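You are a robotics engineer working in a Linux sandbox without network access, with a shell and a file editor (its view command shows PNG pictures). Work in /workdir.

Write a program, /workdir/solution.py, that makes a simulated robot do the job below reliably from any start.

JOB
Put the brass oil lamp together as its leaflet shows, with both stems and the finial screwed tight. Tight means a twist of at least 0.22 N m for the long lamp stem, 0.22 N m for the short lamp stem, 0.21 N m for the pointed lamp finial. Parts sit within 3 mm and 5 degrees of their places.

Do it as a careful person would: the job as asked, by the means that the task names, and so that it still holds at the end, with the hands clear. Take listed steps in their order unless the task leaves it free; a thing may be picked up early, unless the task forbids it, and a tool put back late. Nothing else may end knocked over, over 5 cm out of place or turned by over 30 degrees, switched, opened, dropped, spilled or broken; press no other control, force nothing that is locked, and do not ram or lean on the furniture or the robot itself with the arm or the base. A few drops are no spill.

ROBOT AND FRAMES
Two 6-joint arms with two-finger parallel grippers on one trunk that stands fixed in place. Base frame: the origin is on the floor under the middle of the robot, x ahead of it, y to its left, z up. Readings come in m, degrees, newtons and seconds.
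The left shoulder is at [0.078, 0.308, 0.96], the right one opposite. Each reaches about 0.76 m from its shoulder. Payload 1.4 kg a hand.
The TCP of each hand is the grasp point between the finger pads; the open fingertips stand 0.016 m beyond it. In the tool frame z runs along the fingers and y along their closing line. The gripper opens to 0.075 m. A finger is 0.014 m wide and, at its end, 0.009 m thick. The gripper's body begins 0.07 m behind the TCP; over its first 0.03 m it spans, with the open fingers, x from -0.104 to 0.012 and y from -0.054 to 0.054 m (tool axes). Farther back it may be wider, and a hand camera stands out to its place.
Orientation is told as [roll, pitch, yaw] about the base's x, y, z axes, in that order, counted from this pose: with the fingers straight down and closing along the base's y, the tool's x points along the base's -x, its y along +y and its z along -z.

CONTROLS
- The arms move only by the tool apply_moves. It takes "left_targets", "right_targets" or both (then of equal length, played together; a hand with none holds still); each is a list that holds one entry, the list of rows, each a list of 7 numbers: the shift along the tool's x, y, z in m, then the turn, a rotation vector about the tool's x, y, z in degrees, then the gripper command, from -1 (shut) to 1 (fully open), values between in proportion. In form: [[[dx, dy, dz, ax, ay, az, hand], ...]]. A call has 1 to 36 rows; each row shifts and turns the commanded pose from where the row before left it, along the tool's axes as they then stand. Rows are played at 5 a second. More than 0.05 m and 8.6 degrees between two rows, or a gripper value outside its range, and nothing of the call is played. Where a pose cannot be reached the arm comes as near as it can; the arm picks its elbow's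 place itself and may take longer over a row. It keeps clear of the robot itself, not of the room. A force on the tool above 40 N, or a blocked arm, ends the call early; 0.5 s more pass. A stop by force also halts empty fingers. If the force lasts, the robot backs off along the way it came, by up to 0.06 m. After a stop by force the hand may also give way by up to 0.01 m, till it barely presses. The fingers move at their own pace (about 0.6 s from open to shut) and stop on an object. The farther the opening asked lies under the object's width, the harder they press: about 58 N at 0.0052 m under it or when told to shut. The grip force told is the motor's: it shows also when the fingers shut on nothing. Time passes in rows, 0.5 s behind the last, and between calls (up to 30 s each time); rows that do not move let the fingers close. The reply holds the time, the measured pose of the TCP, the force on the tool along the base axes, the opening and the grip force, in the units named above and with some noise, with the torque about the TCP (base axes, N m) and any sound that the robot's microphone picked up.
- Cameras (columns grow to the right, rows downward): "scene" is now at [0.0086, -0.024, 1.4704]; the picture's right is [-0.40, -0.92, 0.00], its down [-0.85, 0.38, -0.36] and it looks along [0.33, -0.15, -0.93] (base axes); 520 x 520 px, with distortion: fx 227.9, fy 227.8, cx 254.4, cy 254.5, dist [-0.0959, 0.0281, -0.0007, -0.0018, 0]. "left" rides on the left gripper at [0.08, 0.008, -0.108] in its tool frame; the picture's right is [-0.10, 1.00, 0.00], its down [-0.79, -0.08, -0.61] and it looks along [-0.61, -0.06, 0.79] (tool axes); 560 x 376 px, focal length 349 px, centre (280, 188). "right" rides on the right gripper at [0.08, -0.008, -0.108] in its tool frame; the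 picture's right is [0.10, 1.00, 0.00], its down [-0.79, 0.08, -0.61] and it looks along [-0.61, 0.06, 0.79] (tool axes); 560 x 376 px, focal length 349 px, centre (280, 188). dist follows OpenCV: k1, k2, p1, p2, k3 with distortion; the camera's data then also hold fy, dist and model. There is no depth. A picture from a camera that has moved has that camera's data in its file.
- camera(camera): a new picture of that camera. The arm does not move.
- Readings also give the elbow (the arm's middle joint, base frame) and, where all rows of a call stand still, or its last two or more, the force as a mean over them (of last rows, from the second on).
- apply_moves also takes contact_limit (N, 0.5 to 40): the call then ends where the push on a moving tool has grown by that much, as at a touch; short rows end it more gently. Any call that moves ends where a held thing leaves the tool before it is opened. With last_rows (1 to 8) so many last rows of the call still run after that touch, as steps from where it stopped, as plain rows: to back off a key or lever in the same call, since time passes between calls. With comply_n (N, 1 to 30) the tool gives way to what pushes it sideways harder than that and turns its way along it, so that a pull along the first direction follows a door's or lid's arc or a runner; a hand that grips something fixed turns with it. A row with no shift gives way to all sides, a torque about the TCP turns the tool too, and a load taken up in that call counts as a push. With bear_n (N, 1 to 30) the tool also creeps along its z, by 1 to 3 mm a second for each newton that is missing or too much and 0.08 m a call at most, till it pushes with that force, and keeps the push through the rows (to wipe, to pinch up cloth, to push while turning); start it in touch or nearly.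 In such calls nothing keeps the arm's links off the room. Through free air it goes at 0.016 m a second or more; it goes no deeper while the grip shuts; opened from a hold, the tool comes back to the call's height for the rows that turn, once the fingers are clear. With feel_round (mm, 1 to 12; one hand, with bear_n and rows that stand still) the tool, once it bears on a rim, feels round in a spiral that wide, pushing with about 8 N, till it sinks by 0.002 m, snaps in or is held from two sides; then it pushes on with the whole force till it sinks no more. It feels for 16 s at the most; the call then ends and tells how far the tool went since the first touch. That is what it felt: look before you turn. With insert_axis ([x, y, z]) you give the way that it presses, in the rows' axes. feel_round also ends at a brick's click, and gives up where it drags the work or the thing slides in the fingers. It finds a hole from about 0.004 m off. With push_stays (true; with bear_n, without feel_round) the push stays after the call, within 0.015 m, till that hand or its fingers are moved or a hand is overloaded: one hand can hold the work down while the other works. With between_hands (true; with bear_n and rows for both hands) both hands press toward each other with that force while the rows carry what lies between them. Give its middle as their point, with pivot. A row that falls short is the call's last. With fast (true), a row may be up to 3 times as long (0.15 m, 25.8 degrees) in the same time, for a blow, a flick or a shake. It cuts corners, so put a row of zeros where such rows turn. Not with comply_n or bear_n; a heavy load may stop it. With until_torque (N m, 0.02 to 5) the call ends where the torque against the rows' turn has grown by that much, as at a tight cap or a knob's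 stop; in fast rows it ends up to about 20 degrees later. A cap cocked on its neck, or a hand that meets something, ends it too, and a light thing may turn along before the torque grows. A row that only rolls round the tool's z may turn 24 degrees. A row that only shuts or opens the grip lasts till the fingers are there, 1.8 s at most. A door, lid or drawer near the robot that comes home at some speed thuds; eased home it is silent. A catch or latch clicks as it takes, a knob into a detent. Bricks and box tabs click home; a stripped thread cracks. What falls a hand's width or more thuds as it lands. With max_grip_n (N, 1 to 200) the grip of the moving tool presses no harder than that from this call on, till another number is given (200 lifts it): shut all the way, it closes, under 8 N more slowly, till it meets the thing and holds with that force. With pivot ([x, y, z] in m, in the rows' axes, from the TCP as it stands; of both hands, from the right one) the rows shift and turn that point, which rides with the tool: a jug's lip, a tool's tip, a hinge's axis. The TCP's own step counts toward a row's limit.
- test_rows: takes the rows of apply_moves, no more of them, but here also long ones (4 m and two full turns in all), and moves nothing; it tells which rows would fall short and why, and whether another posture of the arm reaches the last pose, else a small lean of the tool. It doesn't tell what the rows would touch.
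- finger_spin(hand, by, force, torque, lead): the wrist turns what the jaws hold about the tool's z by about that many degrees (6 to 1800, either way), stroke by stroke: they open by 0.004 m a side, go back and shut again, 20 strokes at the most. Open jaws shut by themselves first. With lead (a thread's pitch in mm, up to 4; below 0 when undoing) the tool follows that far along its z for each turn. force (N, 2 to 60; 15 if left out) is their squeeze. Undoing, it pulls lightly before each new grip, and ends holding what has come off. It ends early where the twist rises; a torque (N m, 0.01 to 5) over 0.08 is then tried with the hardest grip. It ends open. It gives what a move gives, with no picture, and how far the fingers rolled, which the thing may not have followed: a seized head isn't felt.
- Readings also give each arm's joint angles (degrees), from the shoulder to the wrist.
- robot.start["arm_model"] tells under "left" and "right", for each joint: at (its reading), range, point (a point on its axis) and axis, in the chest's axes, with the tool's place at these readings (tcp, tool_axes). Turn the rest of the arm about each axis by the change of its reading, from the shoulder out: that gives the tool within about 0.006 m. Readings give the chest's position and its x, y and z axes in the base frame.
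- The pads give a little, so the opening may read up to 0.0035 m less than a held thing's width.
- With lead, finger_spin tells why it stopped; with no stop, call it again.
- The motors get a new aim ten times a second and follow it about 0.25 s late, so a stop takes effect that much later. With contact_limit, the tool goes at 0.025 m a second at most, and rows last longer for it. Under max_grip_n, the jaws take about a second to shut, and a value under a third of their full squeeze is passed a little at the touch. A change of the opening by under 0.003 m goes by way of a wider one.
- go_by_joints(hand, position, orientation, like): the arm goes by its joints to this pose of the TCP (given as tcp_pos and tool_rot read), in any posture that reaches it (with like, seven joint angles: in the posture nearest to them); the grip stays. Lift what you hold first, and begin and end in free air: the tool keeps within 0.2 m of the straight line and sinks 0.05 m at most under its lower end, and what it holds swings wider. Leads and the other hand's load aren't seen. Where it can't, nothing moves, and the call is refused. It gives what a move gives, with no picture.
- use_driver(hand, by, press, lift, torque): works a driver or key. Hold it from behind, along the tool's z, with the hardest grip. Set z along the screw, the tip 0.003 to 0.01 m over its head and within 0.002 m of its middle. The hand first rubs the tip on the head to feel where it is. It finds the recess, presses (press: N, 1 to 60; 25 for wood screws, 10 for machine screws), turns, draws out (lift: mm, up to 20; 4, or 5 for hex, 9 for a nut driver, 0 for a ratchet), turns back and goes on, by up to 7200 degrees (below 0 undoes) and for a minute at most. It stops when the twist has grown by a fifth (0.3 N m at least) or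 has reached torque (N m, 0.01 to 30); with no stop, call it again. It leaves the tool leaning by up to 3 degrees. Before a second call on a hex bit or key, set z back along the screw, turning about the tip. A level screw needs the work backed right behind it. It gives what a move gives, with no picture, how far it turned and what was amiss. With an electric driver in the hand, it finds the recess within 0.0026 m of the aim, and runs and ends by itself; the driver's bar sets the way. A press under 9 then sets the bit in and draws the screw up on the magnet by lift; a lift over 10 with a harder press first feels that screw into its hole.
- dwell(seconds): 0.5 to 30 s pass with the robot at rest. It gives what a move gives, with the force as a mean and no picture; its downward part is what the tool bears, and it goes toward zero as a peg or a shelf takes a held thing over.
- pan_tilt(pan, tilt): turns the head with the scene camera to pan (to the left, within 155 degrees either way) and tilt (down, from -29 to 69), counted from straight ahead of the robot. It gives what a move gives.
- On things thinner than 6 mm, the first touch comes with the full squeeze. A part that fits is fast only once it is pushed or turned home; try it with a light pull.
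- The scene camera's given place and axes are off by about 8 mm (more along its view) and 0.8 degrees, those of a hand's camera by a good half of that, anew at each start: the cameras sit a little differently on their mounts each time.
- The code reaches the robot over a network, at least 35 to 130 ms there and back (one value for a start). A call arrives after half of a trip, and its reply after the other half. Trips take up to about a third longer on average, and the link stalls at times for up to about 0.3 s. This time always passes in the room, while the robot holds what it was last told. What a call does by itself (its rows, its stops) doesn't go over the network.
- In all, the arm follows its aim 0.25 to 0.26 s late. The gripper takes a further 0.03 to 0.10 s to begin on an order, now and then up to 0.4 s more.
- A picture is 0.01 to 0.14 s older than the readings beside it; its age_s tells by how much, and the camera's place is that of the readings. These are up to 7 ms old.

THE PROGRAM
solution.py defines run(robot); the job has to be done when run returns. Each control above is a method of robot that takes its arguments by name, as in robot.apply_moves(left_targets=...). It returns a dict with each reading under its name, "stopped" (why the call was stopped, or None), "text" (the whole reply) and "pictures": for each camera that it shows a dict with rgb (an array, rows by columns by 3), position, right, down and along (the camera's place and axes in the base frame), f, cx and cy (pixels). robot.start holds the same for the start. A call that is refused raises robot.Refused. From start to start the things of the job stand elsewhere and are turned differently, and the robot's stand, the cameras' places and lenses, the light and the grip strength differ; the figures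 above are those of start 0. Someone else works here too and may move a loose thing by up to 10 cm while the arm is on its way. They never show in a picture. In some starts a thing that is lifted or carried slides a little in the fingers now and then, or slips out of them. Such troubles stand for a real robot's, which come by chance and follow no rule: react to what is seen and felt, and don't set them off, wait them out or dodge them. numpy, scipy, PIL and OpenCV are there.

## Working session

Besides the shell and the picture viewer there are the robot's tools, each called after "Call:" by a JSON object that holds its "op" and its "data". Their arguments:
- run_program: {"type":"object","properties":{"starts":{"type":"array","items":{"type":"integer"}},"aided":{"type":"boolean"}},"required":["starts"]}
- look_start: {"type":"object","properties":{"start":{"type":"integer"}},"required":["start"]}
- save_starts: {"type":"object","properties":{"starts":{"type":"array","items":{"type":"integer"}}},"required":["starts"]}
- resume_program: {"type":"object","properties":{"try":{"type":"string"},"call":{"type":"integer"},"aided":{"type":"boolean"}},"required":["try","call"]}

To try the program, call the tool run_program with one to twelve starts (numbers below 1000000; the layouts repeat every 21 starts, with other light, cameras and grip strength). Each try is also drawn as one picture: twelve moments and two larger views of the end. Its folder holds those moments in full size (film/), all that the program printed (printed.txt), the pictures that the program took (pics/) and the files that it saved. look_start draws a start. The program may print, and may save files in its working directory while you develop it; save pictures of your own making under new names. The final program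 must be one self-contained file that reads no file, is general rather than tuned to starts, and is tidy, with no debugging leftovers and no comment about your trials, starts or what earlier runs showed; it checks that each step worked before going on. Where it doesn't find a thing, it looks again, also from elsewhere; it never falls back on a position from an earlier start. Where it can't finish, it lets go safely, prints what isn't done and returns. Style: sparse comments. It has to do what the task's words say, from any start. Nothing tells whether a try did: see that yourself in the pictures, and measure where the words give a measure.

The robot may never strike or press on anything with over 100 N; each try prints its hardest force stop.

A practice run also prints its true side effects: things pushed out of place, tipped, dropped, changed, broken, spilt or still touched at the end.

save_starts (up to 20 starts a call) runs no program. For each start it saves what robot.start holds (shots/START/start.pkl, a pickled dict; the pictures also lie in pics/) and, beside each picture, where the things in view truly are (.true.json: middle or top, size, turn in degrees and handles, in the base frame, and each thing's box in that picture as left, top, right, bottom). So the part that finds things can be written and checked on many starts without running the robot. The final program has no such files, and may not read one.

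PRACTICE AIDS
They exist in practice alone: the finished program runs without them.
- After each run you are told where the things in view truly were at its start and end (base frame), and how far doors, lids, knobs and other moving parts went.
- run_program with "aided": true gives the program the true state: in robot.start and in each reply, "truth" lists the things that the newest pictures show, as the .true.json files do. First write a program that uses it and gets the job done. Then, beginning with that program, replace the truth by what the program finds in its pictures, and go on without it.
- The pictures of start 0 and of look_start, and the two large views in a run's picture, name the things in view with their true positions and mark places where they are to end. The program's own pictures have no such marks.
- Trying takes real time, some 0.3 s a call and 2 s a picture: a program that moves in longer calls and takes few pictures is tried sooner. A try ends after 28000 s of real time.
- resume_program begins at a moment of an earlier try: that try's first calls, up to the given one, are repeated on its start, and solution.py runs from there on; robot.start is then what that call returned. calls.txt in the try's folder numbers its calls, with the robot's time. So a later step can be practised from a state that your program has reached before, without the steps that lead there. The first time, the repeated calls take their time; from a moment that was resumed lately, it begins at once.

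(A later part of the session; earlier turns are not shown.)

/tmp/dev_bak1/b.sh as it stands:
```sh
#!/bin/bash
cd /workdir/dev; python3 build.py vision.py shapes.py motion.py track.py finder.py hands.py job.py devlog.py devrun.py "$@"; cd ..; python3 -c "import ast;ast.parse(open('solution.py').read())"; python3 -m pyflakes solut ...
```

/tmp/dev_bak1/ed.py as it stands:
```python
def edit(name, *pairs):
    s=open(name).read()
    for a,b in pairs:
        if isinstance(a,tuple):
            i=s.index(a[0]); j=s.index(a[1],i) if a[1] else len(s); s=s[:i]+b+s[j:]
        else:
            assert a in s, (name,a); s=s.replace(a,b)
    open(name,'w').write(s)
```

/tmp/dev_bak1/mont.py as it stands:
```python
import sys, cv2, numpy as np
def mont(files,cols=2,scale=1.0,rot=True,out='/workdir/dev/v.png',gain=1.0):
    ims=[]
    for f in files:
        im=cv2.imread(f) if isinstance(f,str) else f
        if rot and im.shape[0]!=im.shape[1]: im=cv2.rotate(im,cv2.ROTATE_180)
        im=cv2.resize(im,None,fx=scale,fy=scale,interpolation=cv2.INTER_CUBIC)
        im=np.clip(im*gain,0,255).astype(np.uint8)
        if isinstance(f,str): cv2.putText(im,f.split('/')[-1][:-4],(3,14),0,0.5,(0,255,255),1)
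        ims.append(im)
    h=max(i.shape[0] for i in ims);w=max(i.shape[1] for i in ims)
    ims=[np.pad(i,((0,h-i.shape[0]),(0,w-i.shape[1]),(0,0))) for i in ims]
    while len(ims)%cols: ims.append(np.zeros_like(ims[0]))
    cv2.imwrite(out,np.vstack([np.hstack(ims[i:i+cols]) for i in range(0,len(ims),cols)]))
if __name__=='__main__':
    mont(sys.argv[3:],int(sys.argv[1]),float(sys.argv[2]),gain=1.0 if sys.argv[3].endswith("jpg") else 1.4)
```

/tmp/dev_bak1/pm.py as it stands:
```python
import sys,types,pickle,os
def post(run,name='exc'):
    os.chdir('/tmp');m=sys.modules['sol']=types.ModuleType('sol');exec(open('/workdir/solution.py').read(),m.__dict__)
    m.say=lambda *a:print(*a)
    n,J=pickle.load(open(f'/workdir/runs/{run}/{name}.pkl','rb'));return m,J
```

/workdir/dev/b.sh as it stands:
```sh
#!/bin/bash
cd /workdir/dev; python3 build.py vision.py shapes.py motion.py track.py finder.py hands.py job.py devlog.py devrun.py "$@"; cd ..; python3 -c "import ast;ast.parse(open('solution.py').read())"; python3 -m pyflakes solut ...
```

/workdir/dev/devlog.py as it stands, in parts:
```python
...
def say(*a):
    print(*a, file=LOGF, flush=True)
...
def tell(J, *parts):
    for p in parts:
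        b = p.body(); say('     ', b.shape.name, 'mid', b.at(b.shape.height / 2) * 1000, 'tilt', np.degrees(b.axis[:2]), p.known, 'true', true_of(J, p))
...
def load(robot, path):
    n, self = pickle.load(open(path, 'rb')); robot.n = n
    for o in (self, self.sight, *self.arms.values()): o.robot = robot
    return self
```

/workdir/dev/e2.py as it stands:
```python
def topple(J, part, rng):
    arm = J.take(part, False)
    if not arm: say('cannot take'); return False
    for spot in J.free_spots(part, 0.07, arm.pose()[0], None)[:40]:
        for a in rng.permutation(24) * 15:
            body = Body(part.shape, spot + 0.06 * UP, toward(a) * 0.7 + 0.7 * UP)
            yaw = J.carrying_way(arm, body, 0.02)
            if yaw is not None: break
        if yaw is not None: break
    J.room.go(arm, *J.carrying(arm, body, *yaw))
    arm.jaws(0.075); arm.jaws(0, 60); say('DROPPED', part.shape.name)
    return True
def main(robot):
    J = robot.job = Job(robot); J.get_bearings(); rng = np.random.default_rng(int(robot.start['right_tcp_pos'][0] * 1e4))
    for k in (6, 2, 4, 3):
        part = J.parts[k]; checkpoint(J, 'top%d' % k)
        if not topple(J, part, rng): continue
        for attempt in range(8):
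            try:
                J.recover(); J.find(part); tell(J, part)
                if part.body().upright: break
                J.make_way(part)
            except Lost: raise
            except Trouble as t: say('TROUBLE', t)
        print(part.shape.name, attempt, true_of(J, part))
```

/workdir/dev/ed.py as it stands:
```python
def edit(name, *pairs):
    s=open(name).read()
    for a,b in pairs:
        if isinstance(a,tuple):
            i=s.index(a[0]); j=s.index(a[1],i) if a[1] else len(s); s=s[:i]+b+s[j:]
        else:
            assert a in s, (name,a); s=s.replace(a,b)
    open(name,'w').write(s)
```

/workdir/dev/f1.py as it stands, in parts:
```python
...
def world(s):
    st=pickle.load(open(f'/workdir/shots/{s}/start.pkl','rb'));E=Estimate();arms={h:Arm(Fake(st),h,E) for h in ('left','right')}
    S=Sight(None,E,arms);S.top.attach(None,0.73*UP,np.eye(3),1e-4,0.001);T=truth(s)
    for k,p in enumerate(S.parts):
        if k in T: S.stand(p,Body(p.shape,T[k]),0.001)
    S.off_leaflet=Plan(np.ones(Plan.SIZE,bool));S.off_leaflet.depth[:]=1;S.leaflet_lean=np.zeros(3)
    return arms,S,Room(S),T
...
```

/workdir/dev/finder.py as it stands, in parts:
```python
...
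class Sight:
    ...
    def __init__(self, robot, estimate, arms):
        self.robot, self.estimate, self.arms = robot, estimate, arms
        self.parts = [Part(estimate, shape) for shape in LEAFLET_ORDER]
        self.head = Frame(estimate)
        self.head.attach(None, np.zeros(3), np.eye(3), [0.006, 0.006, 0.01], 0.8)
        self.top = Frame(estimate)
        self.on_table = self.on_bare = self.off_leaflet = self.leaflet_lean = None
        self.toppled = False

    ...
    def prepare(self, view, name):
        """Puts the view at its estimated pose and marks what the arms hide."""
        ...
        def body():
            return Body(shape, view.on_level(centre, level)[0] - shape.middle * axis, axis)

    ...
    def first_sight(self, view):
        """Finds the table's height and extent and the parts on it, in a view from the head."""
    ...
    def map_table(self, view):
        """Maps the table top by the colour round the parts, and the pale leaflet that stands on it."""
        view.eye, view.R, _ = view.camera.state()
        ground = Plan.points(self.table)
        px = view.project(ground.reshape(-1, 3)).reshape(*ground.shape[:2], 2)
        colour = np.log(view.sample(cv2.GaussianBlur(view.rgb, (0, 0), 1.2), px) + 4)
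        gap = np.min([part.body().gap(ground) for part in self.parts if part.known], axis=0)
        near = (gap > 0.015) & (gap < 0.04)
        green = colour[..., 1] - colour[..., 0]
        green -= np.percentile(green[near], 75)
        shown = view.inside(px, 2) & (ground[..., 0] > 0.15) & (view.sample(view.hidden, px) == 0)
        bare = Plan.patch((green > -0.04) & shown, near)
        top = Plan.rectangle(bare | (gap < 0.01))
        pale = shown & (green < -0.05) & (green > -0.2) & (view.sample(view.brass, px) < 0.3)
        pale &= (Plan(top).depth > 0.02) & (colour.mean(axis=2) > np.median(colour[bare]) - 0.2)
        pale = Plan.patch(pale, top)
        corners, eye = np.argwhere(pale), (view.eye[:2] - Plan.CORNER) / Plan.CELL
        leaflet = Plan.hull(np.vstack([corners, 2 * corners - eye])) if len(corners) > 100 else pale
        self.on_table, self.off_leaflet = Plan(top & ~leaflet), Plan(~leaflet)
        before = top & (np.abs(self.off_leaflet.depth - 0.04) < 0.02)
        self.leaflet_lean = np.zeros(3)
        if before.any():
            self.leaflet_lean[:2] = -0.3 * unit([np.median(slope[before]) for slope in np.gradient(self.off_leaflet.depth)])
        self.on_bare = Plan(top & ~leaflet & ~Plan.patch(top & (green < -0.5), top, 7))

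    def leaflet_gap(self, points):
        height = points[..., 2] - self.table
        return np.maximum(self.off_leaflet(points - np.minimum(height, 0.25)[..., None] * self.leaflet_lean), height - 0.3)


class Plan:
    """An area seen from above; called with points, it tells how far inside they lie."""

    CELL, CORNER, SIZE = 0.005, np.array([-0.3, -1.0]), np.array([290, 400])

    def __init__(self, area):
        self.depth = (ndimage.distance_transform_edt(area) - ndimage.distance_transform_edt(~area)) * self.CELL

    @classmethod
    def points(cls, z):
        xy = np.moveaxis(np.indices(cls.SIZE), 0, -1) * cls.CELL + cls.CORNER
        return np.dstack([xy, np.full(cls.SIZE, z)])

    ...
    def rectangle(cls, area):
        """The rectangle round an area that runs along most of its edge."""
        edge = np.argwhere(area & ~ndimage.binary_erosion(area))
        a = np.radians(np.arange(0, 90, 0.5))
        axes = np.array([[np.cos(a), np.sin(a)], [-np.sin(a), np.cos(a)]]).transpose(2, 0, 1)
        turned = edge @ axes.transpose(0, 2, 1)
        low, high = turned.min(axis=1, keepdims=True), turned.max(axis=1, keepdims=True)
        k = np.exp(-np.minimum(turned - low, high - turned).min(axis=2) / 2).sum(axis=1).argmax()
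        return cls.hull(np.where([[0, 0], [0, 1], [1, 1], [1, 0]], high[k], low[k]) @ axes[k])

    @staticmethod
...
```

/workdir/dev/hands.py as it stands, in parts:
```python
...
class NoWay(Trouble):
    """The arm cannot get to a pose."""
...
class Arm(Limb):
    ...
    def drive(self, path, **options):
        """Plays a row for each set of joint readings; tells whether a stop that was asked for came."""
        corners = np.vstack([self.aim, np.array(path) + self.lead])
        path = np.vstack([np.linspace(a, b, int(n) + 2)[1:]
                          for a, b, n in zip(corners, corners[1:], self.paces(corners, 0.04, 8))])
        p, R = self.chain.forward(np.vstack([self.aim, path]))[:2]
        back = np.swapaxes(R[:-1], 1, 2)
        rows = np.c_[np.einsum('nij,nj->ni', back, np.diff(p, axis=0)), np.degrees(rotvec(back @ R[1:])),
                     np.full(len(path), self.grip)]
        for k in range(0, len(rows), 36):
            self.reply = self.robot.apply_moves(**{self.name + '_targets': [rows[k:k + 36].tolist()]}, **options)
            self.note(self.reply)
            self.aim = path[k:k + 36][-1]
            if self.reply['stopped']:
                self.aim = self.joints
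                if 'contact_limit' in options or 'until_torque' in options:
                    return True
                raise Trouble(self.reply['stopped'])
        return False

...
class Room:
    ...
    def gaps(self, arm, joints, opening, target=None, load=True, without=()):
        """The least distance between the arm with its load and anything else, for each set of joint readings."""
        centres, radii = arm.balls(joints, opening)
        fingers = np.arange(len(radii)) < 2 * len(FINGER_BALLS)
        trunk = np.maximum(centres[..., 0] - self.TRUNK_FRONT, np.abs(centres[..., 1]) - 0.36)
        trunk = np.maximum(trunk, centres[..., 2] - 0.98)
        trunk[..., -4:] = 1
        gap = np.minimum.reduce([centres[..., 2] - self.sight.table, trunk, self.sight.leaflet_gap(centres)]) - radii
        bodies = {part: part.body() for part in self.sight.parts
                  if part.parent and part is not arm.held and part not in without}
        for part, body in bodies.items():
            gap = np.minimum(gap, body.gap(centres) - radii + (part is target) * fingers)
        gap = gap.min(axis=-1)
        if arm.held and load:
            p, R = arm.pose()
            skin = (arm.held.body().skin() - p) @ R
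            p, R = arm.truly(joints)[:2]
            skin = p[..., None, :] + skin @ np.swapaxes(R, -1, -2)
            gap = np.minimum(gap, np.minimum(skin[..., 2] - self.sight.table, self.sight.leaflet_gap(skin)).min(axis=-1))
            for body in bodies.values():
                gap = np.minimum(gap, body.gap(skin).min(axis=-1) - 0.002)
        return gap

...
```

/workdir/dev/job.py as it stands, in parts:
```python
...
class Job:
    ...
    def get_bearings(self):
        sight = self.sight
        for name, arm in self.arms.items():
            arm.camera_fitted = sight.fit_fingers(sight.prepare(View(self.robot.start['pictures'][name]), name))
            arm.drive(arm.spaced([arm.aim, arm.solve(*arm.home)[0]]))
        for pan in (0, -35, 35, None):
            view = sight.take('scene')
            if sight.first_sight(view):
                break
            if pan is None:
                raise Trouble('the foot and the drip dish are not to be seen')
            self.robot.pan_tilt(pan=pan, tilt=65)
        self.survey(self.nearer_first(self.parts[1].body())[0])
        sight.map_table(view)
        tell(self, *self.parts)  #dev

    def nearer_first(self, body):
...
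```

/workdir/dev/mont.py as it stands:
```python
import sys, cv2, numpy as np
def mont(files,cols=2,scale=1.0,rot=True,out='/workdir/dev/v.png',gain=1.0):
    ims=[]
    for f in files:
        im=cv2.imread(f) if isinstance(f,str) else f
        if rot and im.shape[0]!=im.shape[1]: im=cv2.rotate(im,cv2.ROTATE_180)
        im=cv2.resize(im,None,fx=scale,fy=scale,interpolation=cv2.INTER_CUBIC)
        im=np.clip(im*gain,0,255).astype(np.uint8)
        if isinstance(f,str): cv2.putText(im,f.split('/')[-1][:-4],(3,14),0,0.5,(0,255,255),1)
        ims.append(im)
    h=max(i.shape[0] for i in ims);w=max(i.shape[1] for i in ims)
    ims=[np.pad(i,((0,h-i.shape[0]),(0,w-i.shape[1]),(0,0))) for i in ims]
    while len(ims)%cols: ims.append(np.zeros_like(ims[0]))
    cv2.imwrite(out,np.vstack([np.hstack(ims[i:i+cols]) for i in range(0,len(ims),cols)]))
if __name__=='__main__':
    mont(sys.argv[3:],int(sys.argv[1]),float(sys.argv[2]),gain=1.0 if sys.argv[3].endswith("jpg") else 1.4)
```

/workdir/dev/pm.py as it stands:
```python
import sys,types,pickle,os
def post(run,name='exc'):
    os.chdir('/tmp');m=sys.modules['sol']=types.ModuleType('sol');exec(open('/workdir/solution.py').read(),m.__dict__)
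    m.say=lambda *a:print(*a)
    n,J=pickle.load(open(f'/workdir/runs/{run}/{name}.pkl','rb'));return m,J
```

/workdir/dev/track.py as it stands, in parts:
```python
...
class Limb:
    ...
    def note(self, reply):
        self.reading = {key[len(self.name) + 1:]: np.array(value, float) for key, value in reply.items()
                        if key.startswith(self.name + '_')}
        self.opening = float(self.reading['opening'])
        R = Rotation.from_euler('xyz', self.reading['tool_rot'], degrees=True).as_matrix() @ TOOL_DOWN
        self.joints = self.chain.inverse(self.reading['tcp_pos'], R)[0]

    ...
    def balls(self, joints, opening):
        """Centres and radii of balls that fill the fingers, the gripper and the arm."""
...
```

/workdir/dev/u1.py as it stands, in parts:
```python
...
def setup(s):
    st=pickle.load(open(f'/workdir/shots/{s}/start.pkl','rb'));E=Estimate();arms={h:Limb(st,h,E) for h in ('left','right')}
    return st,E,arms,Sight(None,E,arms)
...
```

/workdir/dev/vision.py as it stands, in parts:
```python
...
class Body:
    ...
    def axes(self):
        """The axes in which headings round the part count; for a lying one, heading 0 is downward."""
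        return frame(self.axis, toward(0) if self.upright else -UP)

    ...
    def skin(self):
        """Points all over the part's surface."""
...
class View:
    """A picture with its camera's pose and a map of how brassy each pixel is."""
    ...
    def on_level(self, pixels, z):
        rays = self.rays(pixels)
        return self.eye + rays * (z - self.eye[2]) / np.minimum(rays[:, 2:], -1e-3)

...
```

View /workdir/dev/v.png

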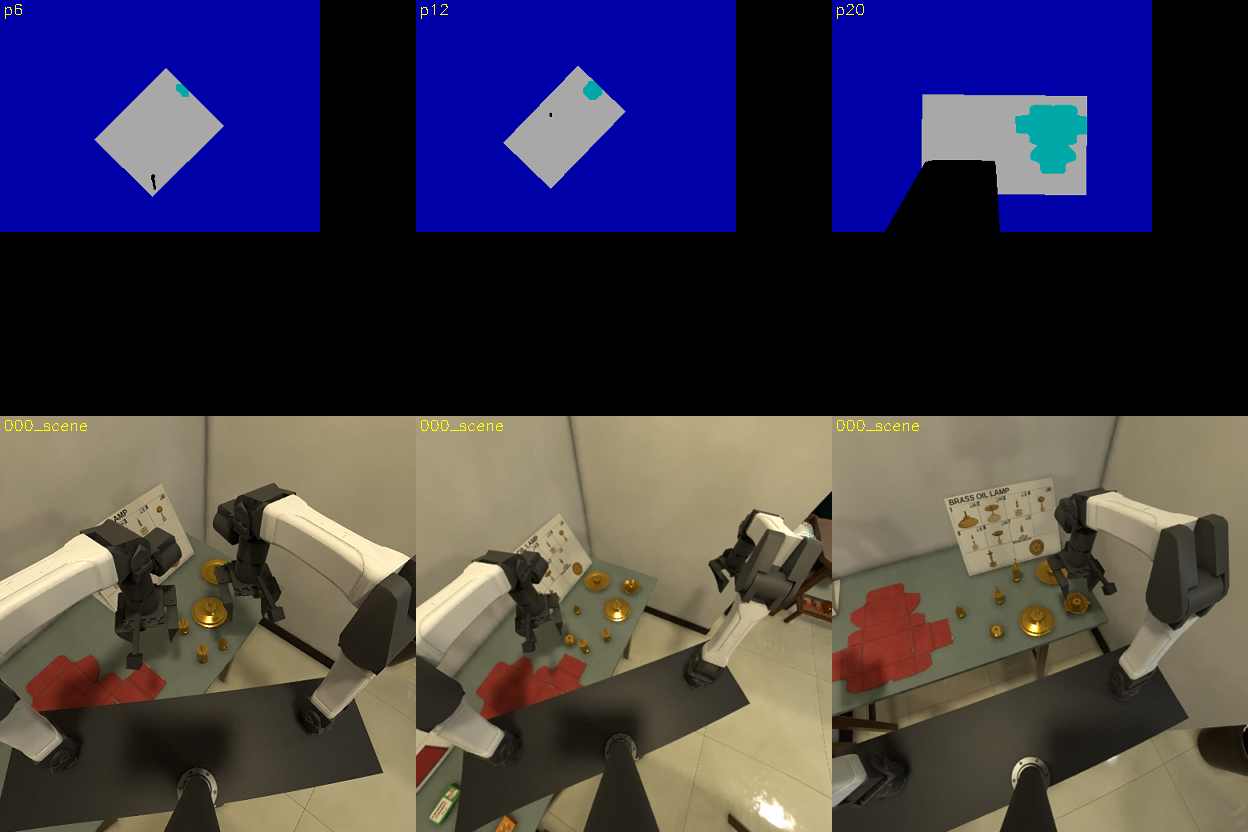

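```bash
cd /workdir/dev; python3 - <<'EOF'
from ed import edit
edit('job.py',("        tell(self, *self.parts)  #dev\n","        tell(self, *self.parts); say('leaflet', (sight.off_leaflet.depth < 0).sum(), sight.leaflet_lean, 'table', (sight.on_table.depth > 0).sum())  #dev\n"))
EOF
./b.sh e2.py
```

```text
(no output)
```

Call:
{"op": "run_program", "data": {"starts": [0], "aided": true}}

```text
start 0: the program ran to its end; ended at 154 s after 85 calls; force stops 0; side effects: none; picture: runs/024_start0/film.png
truly, at the start (base frame, m): lamp foot middle [0.428, -0.098, 0.773], turned -47.0 degrees; round drip dish middle [0.667, -0.116, 0.744], turned -44.0 degrees; ribbed lamp bead middle [0.567, 0.025, 0.745], turned 0.0 degrees; spouted oil dish middle [0.574, -0.291, 0.745], turned -67.0 degrees; long lamp stem middle [0.349, 0.032, 0.79], turned 133.0 degrees; short lamp stem middle [0.3, -0.039, 0.777], turned -137.0 degrees; pointed lamp finial middle [0.468, -0.249, 0.762], turned 125.0 degrees; red sweet box tuck flap middle [0.271, 0.49, 0.731], turned to -0.0 degrees (shut 90.0, open 0.0); red sweet box lid middle [0.21, 0.429, 0.731], turned to -0.0 degrees (shut 90.0, open 0.0); red sweet box right lid wing middle [0.285, 0.354, 0.731], turned to 0.0 degrees (shut 90.0, open 0.0); red sweet box back wall middle [0.146, 0.365, 0.731], turned to -0.0 degrees (shut 90.0, open 0.0); red sweet box right back ear middle [0.227, 0.282, 0.731], turned to 0.0 degrees (shut 90.0, open 0.0); red sweet box right outer wall middle [0.17, 0.211, 0.731], turned to -0.0 degrees (shut 90.0, open 0.0); red sweet box right wall top middle [0.196, 0.186, 0.731], turned to 0.0 degrees (shut 90.0, open 0.0); red sweet box right inner wall middle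 [0.221, 0.161, 0.731], turned to 0.0 degrees (shut 90.0, open 0.0); red sweet box left inner wall middle [-0.058, 0.44, 0.731], turned to 0.0 degrees (shut 90.0, open 0.0)
truly, at the end (base frame, m): lamp foot middle [0.428, -0.098, 0.773], turned -47.0 degrees; round drip dish middle [0.667, -0.116, 0.744], turned -44.0 degrees; ribbed lamp bead middle [0.567, 0.025, 0.745], turned 0.0 degrees; spouted oil dish middle [0.574, -0.291, 0.745], turned -67.0 degrees; long lamp stem middle [0.349, 0.032, 0.79], turned 133.0 degrees; short lamp stem middle [0.3, -0.039, 0.777], turned -137.0 degrees; pointed lamp finial middle [0.395, 0.272, 0.762], turned 75.0 degrees; red sweet box right lid wing middle [0.285, 0.354, 0.731], turned to 0.0 degrees (shut 90.0, open 0.0); red sweet box right back ear middle [0.227, 0.282, 0.731], turned to 0.0 degrees (shut 90.0, open 0.0); red sweet box right inner wall middle [0.221, 0.161, 0.731], turned to 0.0 degrees (shut 90.0, open 0.0); red sweet box right wall top middle [0.196, 0.186, 0.731], turned to 0.0 degrees (shut 90.0, open 0.0); red sweet box right outer wall middle [0.17, 0.211, 0.731], turned to -0.0 degrees (shut 90.0, open 0.0); red sweet box lid middle [0.21, 0.429, 0.731], turned to -0.0 degrees (shut 90.0, open 0.0); red sweet box tuck flap middle [0.271, 0.49, 0.731], turned to -0.0 degrees (shut 90.0, open 0.0); red sweet box back wall middle [0.146, 0.365, 0.731], turned to -0.0 degrees (shut 90.0, open 0.0); red sweet box middle [0.081, 0.301, 0.731], turned -45.0 degrees
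truly, parts that move: red sweet box tuck flap turns from 90 (shut) to 0 (open) degrees: -0 at the start, -0 to -0 on the way, -0 at the end; red sweet box lid turns from 90 (shut) to 0 (open) degrees: -0 at the start, -0 to -0 on the way, -0 at the end; red sweet box right lid wing turns from 90 (shut) to 0 (open) degrees: 0 at the start, 0 to 0 on the way, 0 at the end; red sweet box back wall turns from 90 (shut) to 0 (open) degrees: -0 at the start, -0 to -0 on the way, -0 at the end; red sweet box right back ear turns from 90 (shut) to 0 (open) degrees: 0 at the start, 0 to 0 on the way, 0 at the end; red sweet box right outer wall turns from 90 (shut) to 0 (open) degrees: -0 at the start, -0 to -0 on the way, -0 at the end; red sweet box right wall top turns from 90 (shut) to 0 (open) degrees: 0 at the start, 0 to 0 on the way, 0 at the end; red sweet box right inner wall turns from 90 (shut) to 0 (open) degrees: 0 at the start, 0 to 0 on the way, 0 at the end
finial 2 ([0.395, 0.272, 0.762], 75.0, 0)
EXC Trouble('the long stem does not look as it should')
```

```bash
cd /workdir/runs/024_start0; tail -n +16 log.txt | grep -v "look" | cut -c1-200
```

```text
      finial mid [ 464.6 -241.2  766.9] tilt [-0.  0.] True true ([0.468, -0.249, 0.762], 125.0, 0)
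leaflet 13969 [0.2 0.2 0. ] table 18924
CHECKPOINT top6 19
pick finial right 0 (np.int64(25),)
[27] shut t=51 tcp [ 463.6 -241.6  754.5] aim- [-1.8 -0.4  0.4] [-0.1 -0.   0. ] F [-0.5 -0.8  2.9] M [0.05, 0.03, 0.01] op 31.2 g 58.2
      in hand [-1.6  0.   0.3] lean 25.0 side 0.1 op 31.2
      in hand [-1.4 -0.1  0.5] lean 24.3 side 0.1 op 31.2
DROPPED finial
      finial mid [410.7 199.3 749.9] tilt [-51.8  24. ] True true ([0.419, 0.194, 0.744], 78.0, 94)
      miss [('lamp foot', array([0., 6.]), False)]
      finial mid [408.8 199.  749.9] tilt [-51.7  24.6] True true ([0.419, 0.194, 0.744], 78.0, 94)
pick finial left 0 (np.int64(50), np.int64(180))
[68] shut t=122 tcp [432.9 188.7 755.6] aim- [-1.5  0.6 -1. ] [ 0.1  0.4 -0.2] F [-1.5 -0.1  3.8] M [0.02, 0.11, -0.02] op 30.3 g 58.3
      in hand [ 6.7 -0.   5.3] lean -49.6 side 0.2 op 30.3
      in hand [ 7.3 -0.3  6.7] lean -47.8 side 0.3 op 30.3
put down [425.  275.  733.1] [0. 0. 1.] (np.int64(65), np.float64(10.74032531758181))
  [71] apply_moves stopped: stopped in row 19 (left hand): the arm was blocked (forearm on something outside); the commanded pose is now the measured one
TROUBLE stopped in row 19 (left hand): the arm was blocked (forearm on something outside); the commanded pose is now the measured one
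put down [400.  275.  733.1] [0. 0. 1.] (np.int64(60), np.float64(10.74032531758181))
      in hand [ 7.4 -0.2  6.5] lean -48.0 side 0.2 op 30.3
      in hand [ 7.3 -0.2  6.6] lean -48.1 side 0.1 op 30.3
  [78] apply_moves stopped: stopped in row 8 (left hand): the force on the tool changed by as much as was asked; the commanded pose now lies on the row's line, as far along as th
[78] set down t=147 tcp [399.1 277.7 754.8] aim- [-0.9 -2.3  3.4] [ 0.4 -0.1 -0.7] F [-1.8 -1.7  0.3] M [-0.03, 0.03, 0.06] op 30.3 g 57.9
  [80] apply_moves stopped: stopped in row 5 (left hand): the arm was blocked (forearm on something outside); the commanded pose is now the measured one
TROUBLE stopped in row 5 (left hand): the arm was blocked (forearm on something outside); the commanded pose is now the measured one
      finial mid [395.5 272.1 765. ] tilt [-0.  0.] True true ([0.395, 0.272, 0.762], 75.0, 0)
CHECKPOINT top2 82
pick long stem left 0 (np.int64(25),)
CHECKPOINT exc 85
```

```bash
cd /workdir/dev; cat > g3.py <<'EOF'
from pm import *
import numpy as np, cv2
m,J=post(sys.argv[1]);S=J.sight
calls=pickle.load(open(f'/workdir/runs/{sys.argv[1]}/calls.pkl','rb'))
im=np.dstack([(S.off_leaflet.depth>0)*120,(S.on_table.depth>0)*120,(S.on_bare.depth>0)*120]).astype(np.uint8)
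im=cv2.resize(im,None,fx=3,fy=3,interpolation=cv2.INTER_NEAREST)
px=lambda q:tuple(int(v) for v in ((q[:2]-m.Plan.CORNER)/m.Plan.CELL*3)[::-1])
for p in J.parts:
    for q in p.body().skin(): cv2.circle(im,px(q),0,(0,200,255))
for n in map(int,sys.argv[3].split(',')):
    arm=J.arms[sys.argv[2]];arm.note(calls[n-1][2]);c,r=arm.balls(arm.joints,arm.opening)
    print(n,np.degrees(arm.joints),calls[n-1][2][arm.name+'_force'],'links',(c[-9:]*1000).round().tolist(),'leaflet gap',(S.leaflet_gap(c)-r)[-9:]*1000)
    for q,rr in zip(c,r): cv2.circle(im,px(q),int(rr/m.Plan.CELL*3),(0,0,255) if n%2 else (0,255,0))
cv2.imwrite('/tmp/plan.png',im[::-1,::-1])
EOF
python3 g3.py 024_start0 left 71,80; ls ../runs/024_start0/pics | tail -12; python3 mont.py 2 0.7 /tmp/plan.png ../runs/024_start0/film.png;  tail -4 ../runs/024_start0/log.txt
```

```text
71 [ 11.4  57.7  63.   82.8 -24.7 -36.1] [-6.3, -2.2, -0.2] links [[535.0, 400.0, 882.0], [501.0, 393.0, 974.0], [458.0, 385.0, 1000.0], [416.0, 377.0, 1026.0], [373.0, 368.0, 1052.0], [331.0, 360.0, 1078.0], [288.0, 351.0, 1103.0], [234.0, 340.0, 1068.0], [179.0, 329.0, 1033.0]] leaflet gap [ 30.7  48.5  73.1  97.9 128.1 159.6 190.4 240.3 293. ]
80 [ 13.5  64.2  56.1 104.2 -25.  -40. ] [5.1, 0.8, -2.2] links [[512.0, 414.0, 852.0], [512.0, 414.0, 950.0], [470.0, 404.0, 976.0], [427.0, 394.0, 1001.0], [385.0, 384.0, 1027.0], [343.0, 374.0, 1052.0], [300.0, 364.0, 1078.0], [242.0, 350.0, 1049.0], [185.0, 336.0, 1020.0]] leaflet gap [ 59.   59.   76.7 101.4 128.  156.8 184.1 232.6 289.5]
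082_left.json
082_left.png
086_left.json
086_left.png
091_left.json
091_left.png
093_left.json
093_left.png
100_scene.json
100_scene.png
103_left.json
103_left.png
pick long stem left 0 (np.int64(25),)
[85] look left [-0.5 -1.1 -0.4] [-0.2  0.1 -0.1] fini 0.95/82 
EXC Trouble('the long stem does not look as it should') [('run', 1772), ('main', 1793), ('topple', 1778), ('take', 1569), ('pick', 1339), ('reach', 1323), ('see', 1316)]
CHECKPOINT exc 85
```

View /workdir/dev/v.png

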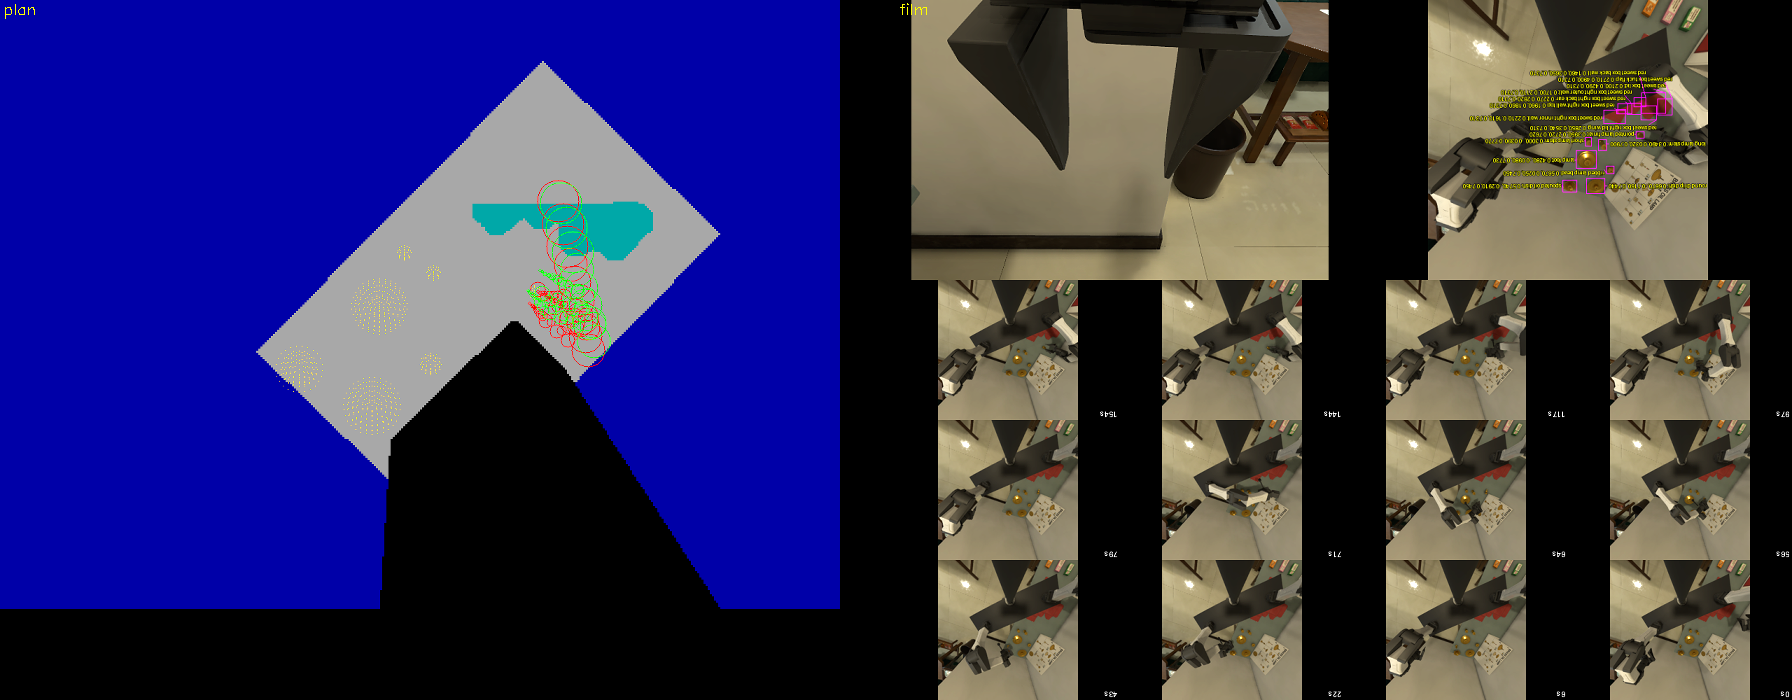

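```bash
cd /workdir/dev; cat mont.py; python3 - <<'EOF'
import pickle,numpy as np
calls=pickle.load(open('/workdir/runs/024_start0/calls.pkl','rb'))
for n in range(79,86):
    k,kw,r,t=calls[n-1]
    print(n,k,len(kw.get('left_targets',[[]])[0]),r.get('left_tcp_pos'),r.get('left_tool_rot'),r.get('left_joint angles'),r.get('stopped'))
print(calls[82][2]['text'][:600])
EOF
python3 mont.py 2 1 ../runs/024_start0/d085.jpg ../shots/{0,20,10}/pics/000_scene.png
```

```text
import sys, cv2, numpy as np
def mont(files,cols=2,scale=1.0,rot=True,out='/workdir/dev/v.png',gain=1.0):
    ims=[]
    for f in files:
        im=cv2.imread(f) if isinstance(f,str) else f
        if rot and im.shape[0]!=im.shape[1]: im=cv2.rotate(im,cv2.ROTATE_180)
        im=cv2.resize(im,None,fx=scale,fy=scale,interpolation=cv2.INTER_CUBIC)
        im=np.clip(im*gain,0,255).astype(np.uint8)
        if isinstance(f,str): cv2.putText(im,f.split('/')[-1][:-4],(3,14),0,0.5,(0,255,255),1)
        ims.append(im)
    h=max(i.shape[0] for i in ims);w=max(i.shape[1] for i in ims)
    ims=[np.pad(i,((0,h-i.shape[0]),(0,w-i.shape[1]),(0,0))) for i in ims]
    while len(ims)%cols: ims.append(np.zeros_like(ims[0]))
    cv2.imwrite(out,np.vstack([np.hstack(ims[i:i+cols]) for i in range(0,len(ims),cols)]))
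if __name__=='__main__':
    mont(sys.argv[3:],int(sys.argv[1]),float(sys.argv[2]),gain=1.0 if sys.argv[3].endswith("jpg") else 1.4)
79 apply_moves 2 [0.399, 0.274, 0.7578] [5.9, 39.8, 63.2] [-12.3, 66.2, 0.0, 73.3, 72.7, 64.6, 41.3] None
80 apply_moves 5 [0.3764, 0.2776, 0.8197] [18.8, 46.9, 72.1] [-13.5, 64.2, 0.0, 69.8, 90.5, 65.1, 40.0] stopped in row 5 (left hand): the arm was blocked (forearm on something outside); the commanded pose is now the measured one
81 apply_moves 5 [0.3786, 0.2781, 0.8163] [17.5, 46.4, 71.1] [-13.5, 64.3, 0.0, 69.8, 89.4, 65.1, 40.0] None
82 camera 0 None None None None
83 apply_moves 21 [0.3786, 0.2781, 0.8163] [17.5, 46.4, 71.1] [-13.5, 64.3, 0.0, 69.8, 89.4, 65.1, 40.0] None
84 apply_moves 2 [0.3786, 0.2781, 0.8163] [17.5, 46.4, 71.1] [-13.5, 64.2, 0.0, 69.8, 89.4, 65.1, 40.0] None
85 camera 0 None None None None
time_s: 152.0
left_tcp_pos: [0.3786, 0.2781, 0.8163]
left_tool_rot: [17.5, 46.4, 71.1]
left_force: [4.3, 0.9, -0.9]
left_moment: [-0.02, 0.02, -0.03]
left_opening: 0.0514
left_grasp_force: 0.0
left_joint angles: [-13.5, 64.3, 0.0, 69.8, 89.4, 65.1, 40.0]
left_elbow: [0.3122, 0.3578, 1.0742]
left hand out of reach, approached as far as the arm can: row 1 (row 1: joint 4 at its end (1 is at the shoulder); short by 0.005 m and 3.0 degrees)
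right_tcp_pos: [0.1809, -0.4965, 0.9796]
right_tool_rot: [-0.9, -11.1, -48.4]
right_force: [-0.7, -0.1, 0.7]
right_moment: [0.01, 0.02, 0.03]
right_opening: 0.
```

View /workdir/dev/v.png

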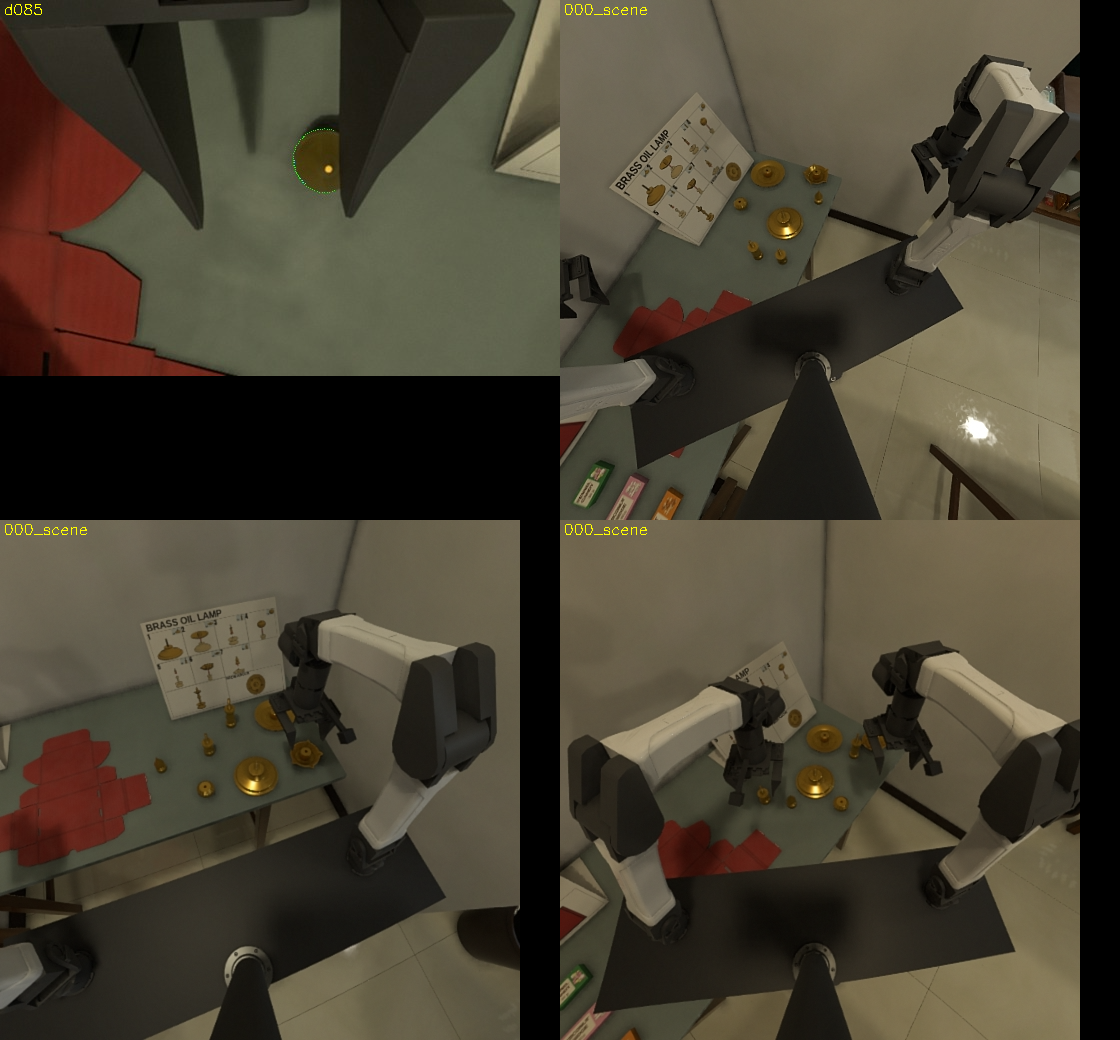

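```bash
cd /workdir/dev; python3 - <<'EOF'
from u1 import *
np.set_printoptions(precision=3)
for s,sk,tb in ((0,[(270,217),(350,243)],[(279,179),(207,146),(243,270),(45,288)]),(20,[(325,272),(348,306),(452,392)],[(345,257),(10,368),(5,202),(150,165)]),(10,[(336,275),(398,318)],[(338,243),(275,322),(258,185)])):
    st=pickle.load(open(f'/workdir/shots/{s}/start.pkl','rb'));v=View(st['pictures']['scene'])
    print(s,'skirting',v.on_level(sk,0)[:,:2].round(3).tolist(),'table',v.on_level(tb,0.73)[:,:2].round(3).tolist())
for s in range(21):
    st=pickle.load(open(f'/workdir/shots/{s}/start.pkl','rb'));T=json.load(open(f'/workdir/shots/{s}/pics/000_scene.true.json'))['things']
    print(s,st['left_tcp_pos'],st['right_tcp_pos'],[(t['centre'][:2],t['yaw']) for t in T if t['name'] in('lamp foot',)])
EOF
python3 mont.py 5 0.72 ../shots/{1,2,3,4,5,7,8,9,11,13,14,15,16,17,19}/pics/000_scene.png
```

```text
0 skirting [[0.753, -0.482], [0.331, -0.921]] table [[0.53, -0.364], [0.821, -0.156], [0.234, -0.082], [0.448, 0.581]]
20 skirting [[0.549, -0.678], [0.313, -0.701], [-0.286, -0.973]] table [[0.312, -0.44], [0.326, 0.549], [0.96, 0.606], [0.939, 0.057]]
10 skirting [[0.74, -0.626], [0.406, -0.938]] table [[0.517, -0.364], [0.252, -0.094], [0.845, -0.106]]
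0 [0.285, 0.4248, 0.9524] [0.2299, -0.4934, 0.9892] [([0.428, -0.098], -47.0)]
1 [0.2834, 0.428, 0.954] [0.3181, -0.2342, 0.9551] [([0.491, -0.172], 48.0)]
2 [0.3059, 0.1318, 1.004] [0.3209, -0.5309, 0.9555] [([0.422, -0.088], -65.0)]
3 [0.2694, 0.4475, 1.0123] [0.3125, -0.5398, 0.9547] [([0.496, -0.139], 76.0)]
4 [0.2862, 0.4228, 1.0011] [0.3598, -0.2745, 0.9554] [([0.493, -0.2], 108.0)]
5 [0.2812, 0.4285, 0.9887] [0.3641, -0.2482, 0.9551] [([0.467, -0.174], -124.0)]
6 [0.2652, 0.0694, 0.9981] [0.2975, -0.1519, 1.0123] [([0.483, -0.103], -126.0)]
7 [0.3218, 0.2837, 1.022] [0.2951, -0.4071, 0.9995] [([0.467, 0.007], -45.0)]
8 [0.3147, 0.1143, 0.9542] [0.3205, -0.5315, 0.954] [([0.484, -0.108], -64.0)]
9 [0.2668, 0.064, 0.9854] [0.2315, -0.4916, 0.9942] [([0.464, -0.186], 45.0)]
10 [0.3233, 0.0902, 0.9552] [0.323, -0.2274, 1.0056] [([0.466, -0.058], -47.0)]
11 [0.357, 0.1716, 0.9555] [0.2679, -0.4495, 0.9927] [([0.459, -0.011], -179.0)]
12 [0.3178, 0.1047, 0.9807] [0.3015, -0.5545, 0.9558] [([0.485, -0.175], -41.0)]
13 [0.3151, 0.1159, 0.9808] [0.3371, -0.2053, 0.9554] [([0.496, -0.141], 7.0)]
14 [0.3122, 0.1204, 0.9995] [0.2496, -0.4763, 0.9832] [([0.529, -0.156], -29.0)]
15 [0.2671, 0.0567, 0.9557] [0.3582, -0.2637, 0.9555] [([0.554, -0.174], 70.0)]
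16 [0.2691, 0.4474, 0.9729] [0.2508, -0.4738, 0.9767] [([0.507, -0.104], -45.0)]
17 [0.3102, 0.123, 0.9545] [0.2996, -0.5555, 0.9547] [([0.502, -0.17], -45.0)]
18 [0.3458, 0.1941, 0.9551] [0.3063, -0.1328, 0.9807] [([0.416, 0.135], 41.0)]
19 [0.2888, 0.4156, 0.9838] [0.3127, -0.2411, 1.0108] [([0.464, -0.146], 146.0)]
20 [0.2901, 0.415, 0.9771] [0.3306, -0.2806, 0.955] [([0.397, -0.186], 87.0)]
```

View /workdir/dev/v.png

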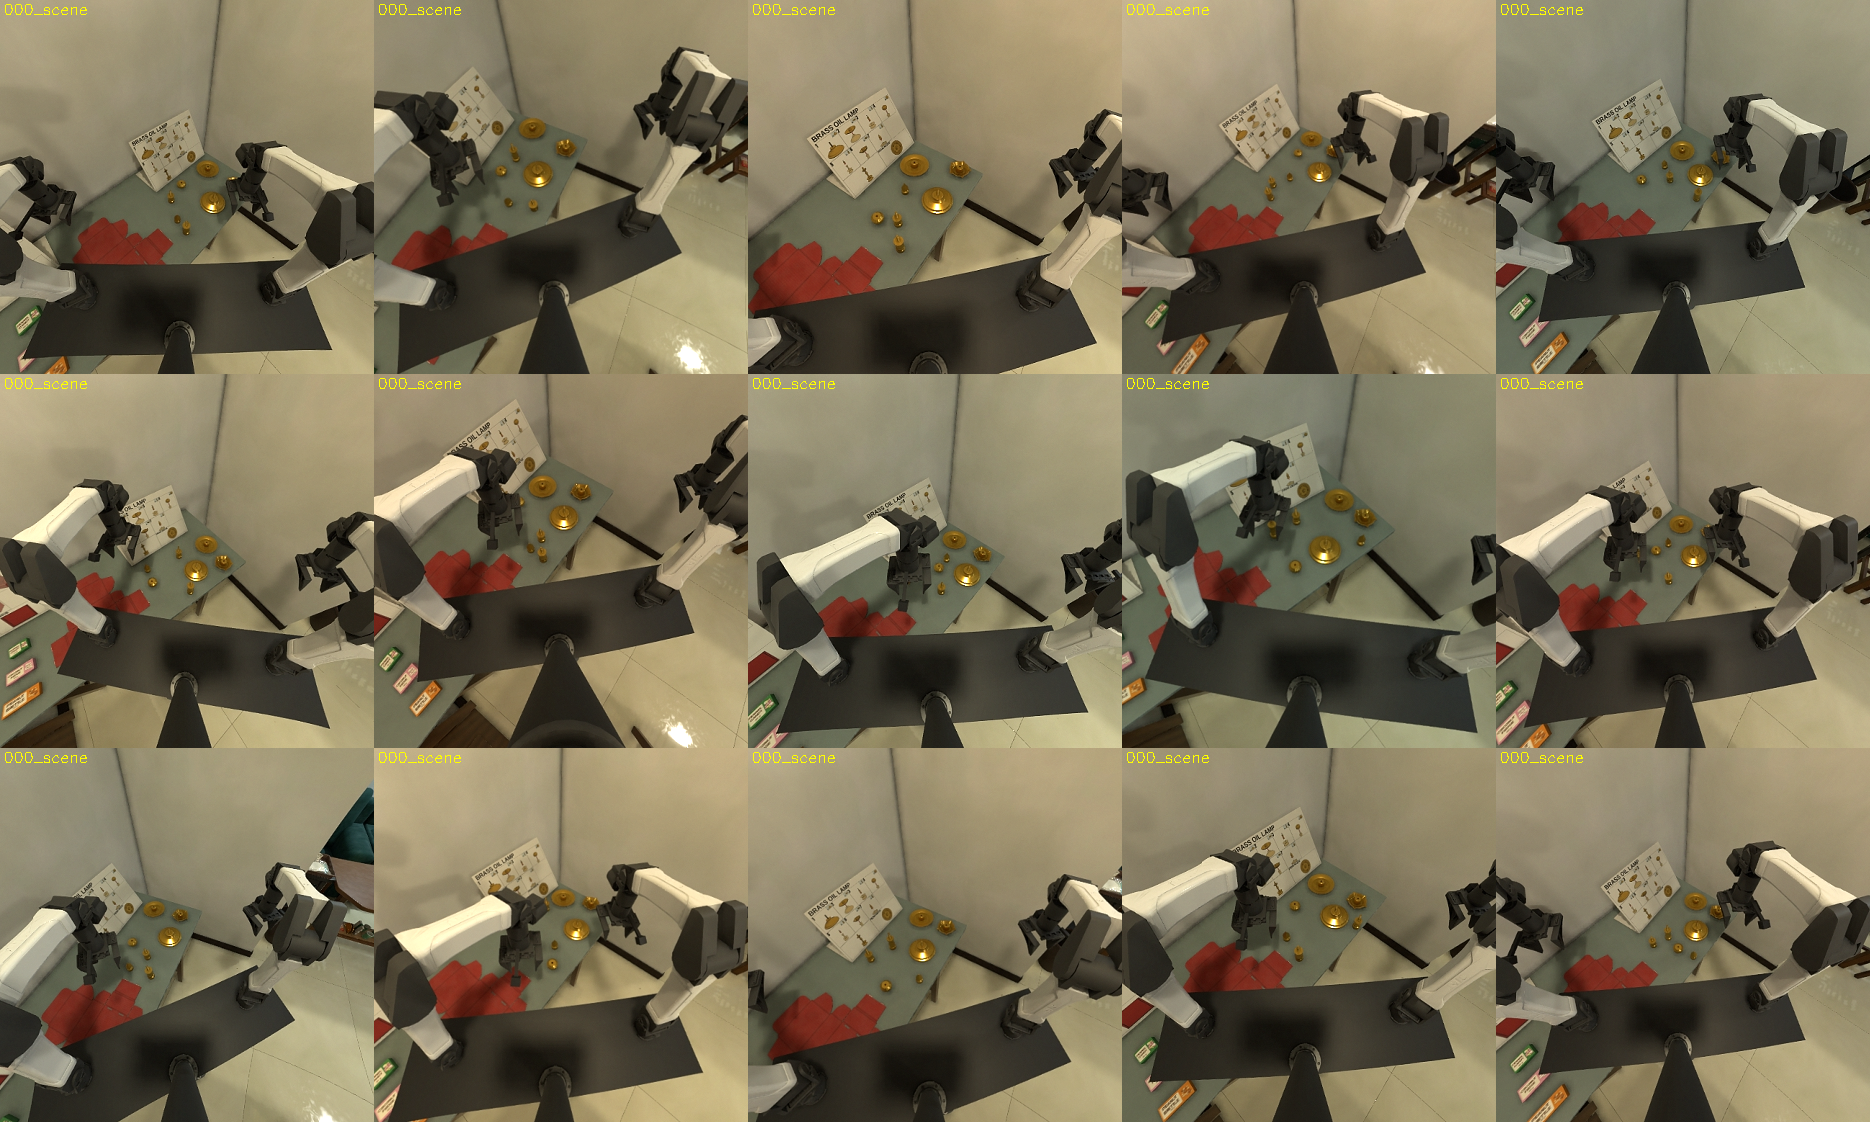

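```bash
cd /workdir/dev; cat > /tmp/e.py <<'EOF'
import sys; sys.path.insert(0,'/workdir/dev')
from ed import edit
edit('finder.py',
 ("self.off_leaflet = self.leaflet_lean = None","self.off_leaflet = self.sides = self.walls = None"),
 ("        top = Plan.rectangle(bare | (gap < 0.01))\n","""        top, sides = Plan.rectangle(bare | (gap < 0.01))
        sides = sides[np.argsort(np.ptp(ground[top] @ sides.T, axis=0))]
        self.sides = sides * np.sign(sides @ self.parts[0].body().base)[:, None]
        self.walls = (ground[top] @ self.sides.T).max(axis=0) + [0, 0.2]
"""),
 (("        before = top & (np.abs","        self.on_bare"),""),
 (("    def leaflet_gap(self, points):","\n\nclass Plan:"),'''    def fixed_gap(self, points):
        """Distances from the table, the leaflet, which leans back, and the walls behind the table and past its end."""
        height = points[..., 2] - self.table
        leaflet = self.off_leaflet(points - 0.3 * np.minimum(height, 0.25)[..., None] * self.sides[0])
        walls = (self.walls - points @ self.sides.T).min(axis=-1)
        return np.minimum.reduce([height, np.maximum(leaflet, height - 0.3), walls])
'''),
 ('''        """The rectangle round an area that runs along most of its edge."""''','''        """The rectangle round an area that runs along most of its edge, and the directions of its sides."""'''),
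 ("high[k], low[k]) @ axes[k])\n","high[k], low[k]) @ axes[k]), np.c_[axes[k], [0, 0]]\n"))
edit('hands.py',
 ("np.minimum.reduce([centres[..., 2] - self.sight.table, trunk, self.sight.leaflet_gap(centres)]) - radii","np.minimum(trunk, self.sight.fixed_gap(centres)) - radii"),
 ("np.minimum(skin[..., 2] - self.sight.table, self.sight.leaflet_gap(skin)).min(axis=-1)","self.sight.fixed_gap(skin).min(axis=-1)"),
 ("corners = np.vstack([self.aim, np.array(path) + self.lead])","corners = np.vstack([self.aim, np.clip(path + self.lead, self.chain.low + 0.01, self.chain.high - 0.01)])"),
 ('''            if self.reply['stopped']:
''','''            if 'out of reach' in self.reply['text']:
                self.aim = self.joints
                raise NoWay('the arm fell short')
            if self.reply['stopped']:
'''))
edit('job.py',("sight.leaflet_lean, 'table'","sight.sides.round(2).tolist(), sight.walls * 1000, 'table'"))
edit('f1.py',("S.leaflet_lean=np.zeros(3)","S.sides=np.eye(3)[:2];S.walls=np.array([2,2])"))
edit('g3.py',("S.leaflet_gap","S.fixed_gap"))
edit('e2.py',("        if not topple(J, part, rng): continue\n","        try:\n            if not topple(J, part, rng): continue\n        except Trouble as t: say('TROUBLE', t)\n"),("for k in (6, 2, 4, 3)","for k in (2, 4, 3, 6)"))
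EOF
python3 /tmp/e.py && ./b.sh e2.py; python3 - <<'EOF'
import sys; sys.path.insert(0,'/workdir/dev')
from u1 import *
for s in (0,3,18,20):
    st,E,arms,S=setup(s)
    v=S.prepare(View(st['pictures']['scene']),'scene')
    if S.first_sight(v): print(s,S.sides,S.walls,S.fixed_gap(np.array([[.535,.4,.88],[.2,.5,.98],[.2,-.5,.98]])))
EOF
```

```text
0 [[ 0.71  0.7   0.  ]
 [ 0.7  -0.71 -0.  ]] [0.69 0.82] [0.02 0.19 0.23]
3 [[ 0.7   0.71  0.  ]
 [ 0.71 -0.7  -0.  ]] [0.74 0.88] [0.08 0.24 0.25]
18 [[ 0.71  0.71  0.  ]
 [ 0.71 -0.71 -0.  ]] [0.72 0.86] [0.06 0.22 0.27]
20 [[ 1.   -0.01 -0.  ]
 [-0.01 -1.   -0.  ]] [0.91 0.64] [0.14 0.24 0.14]
```

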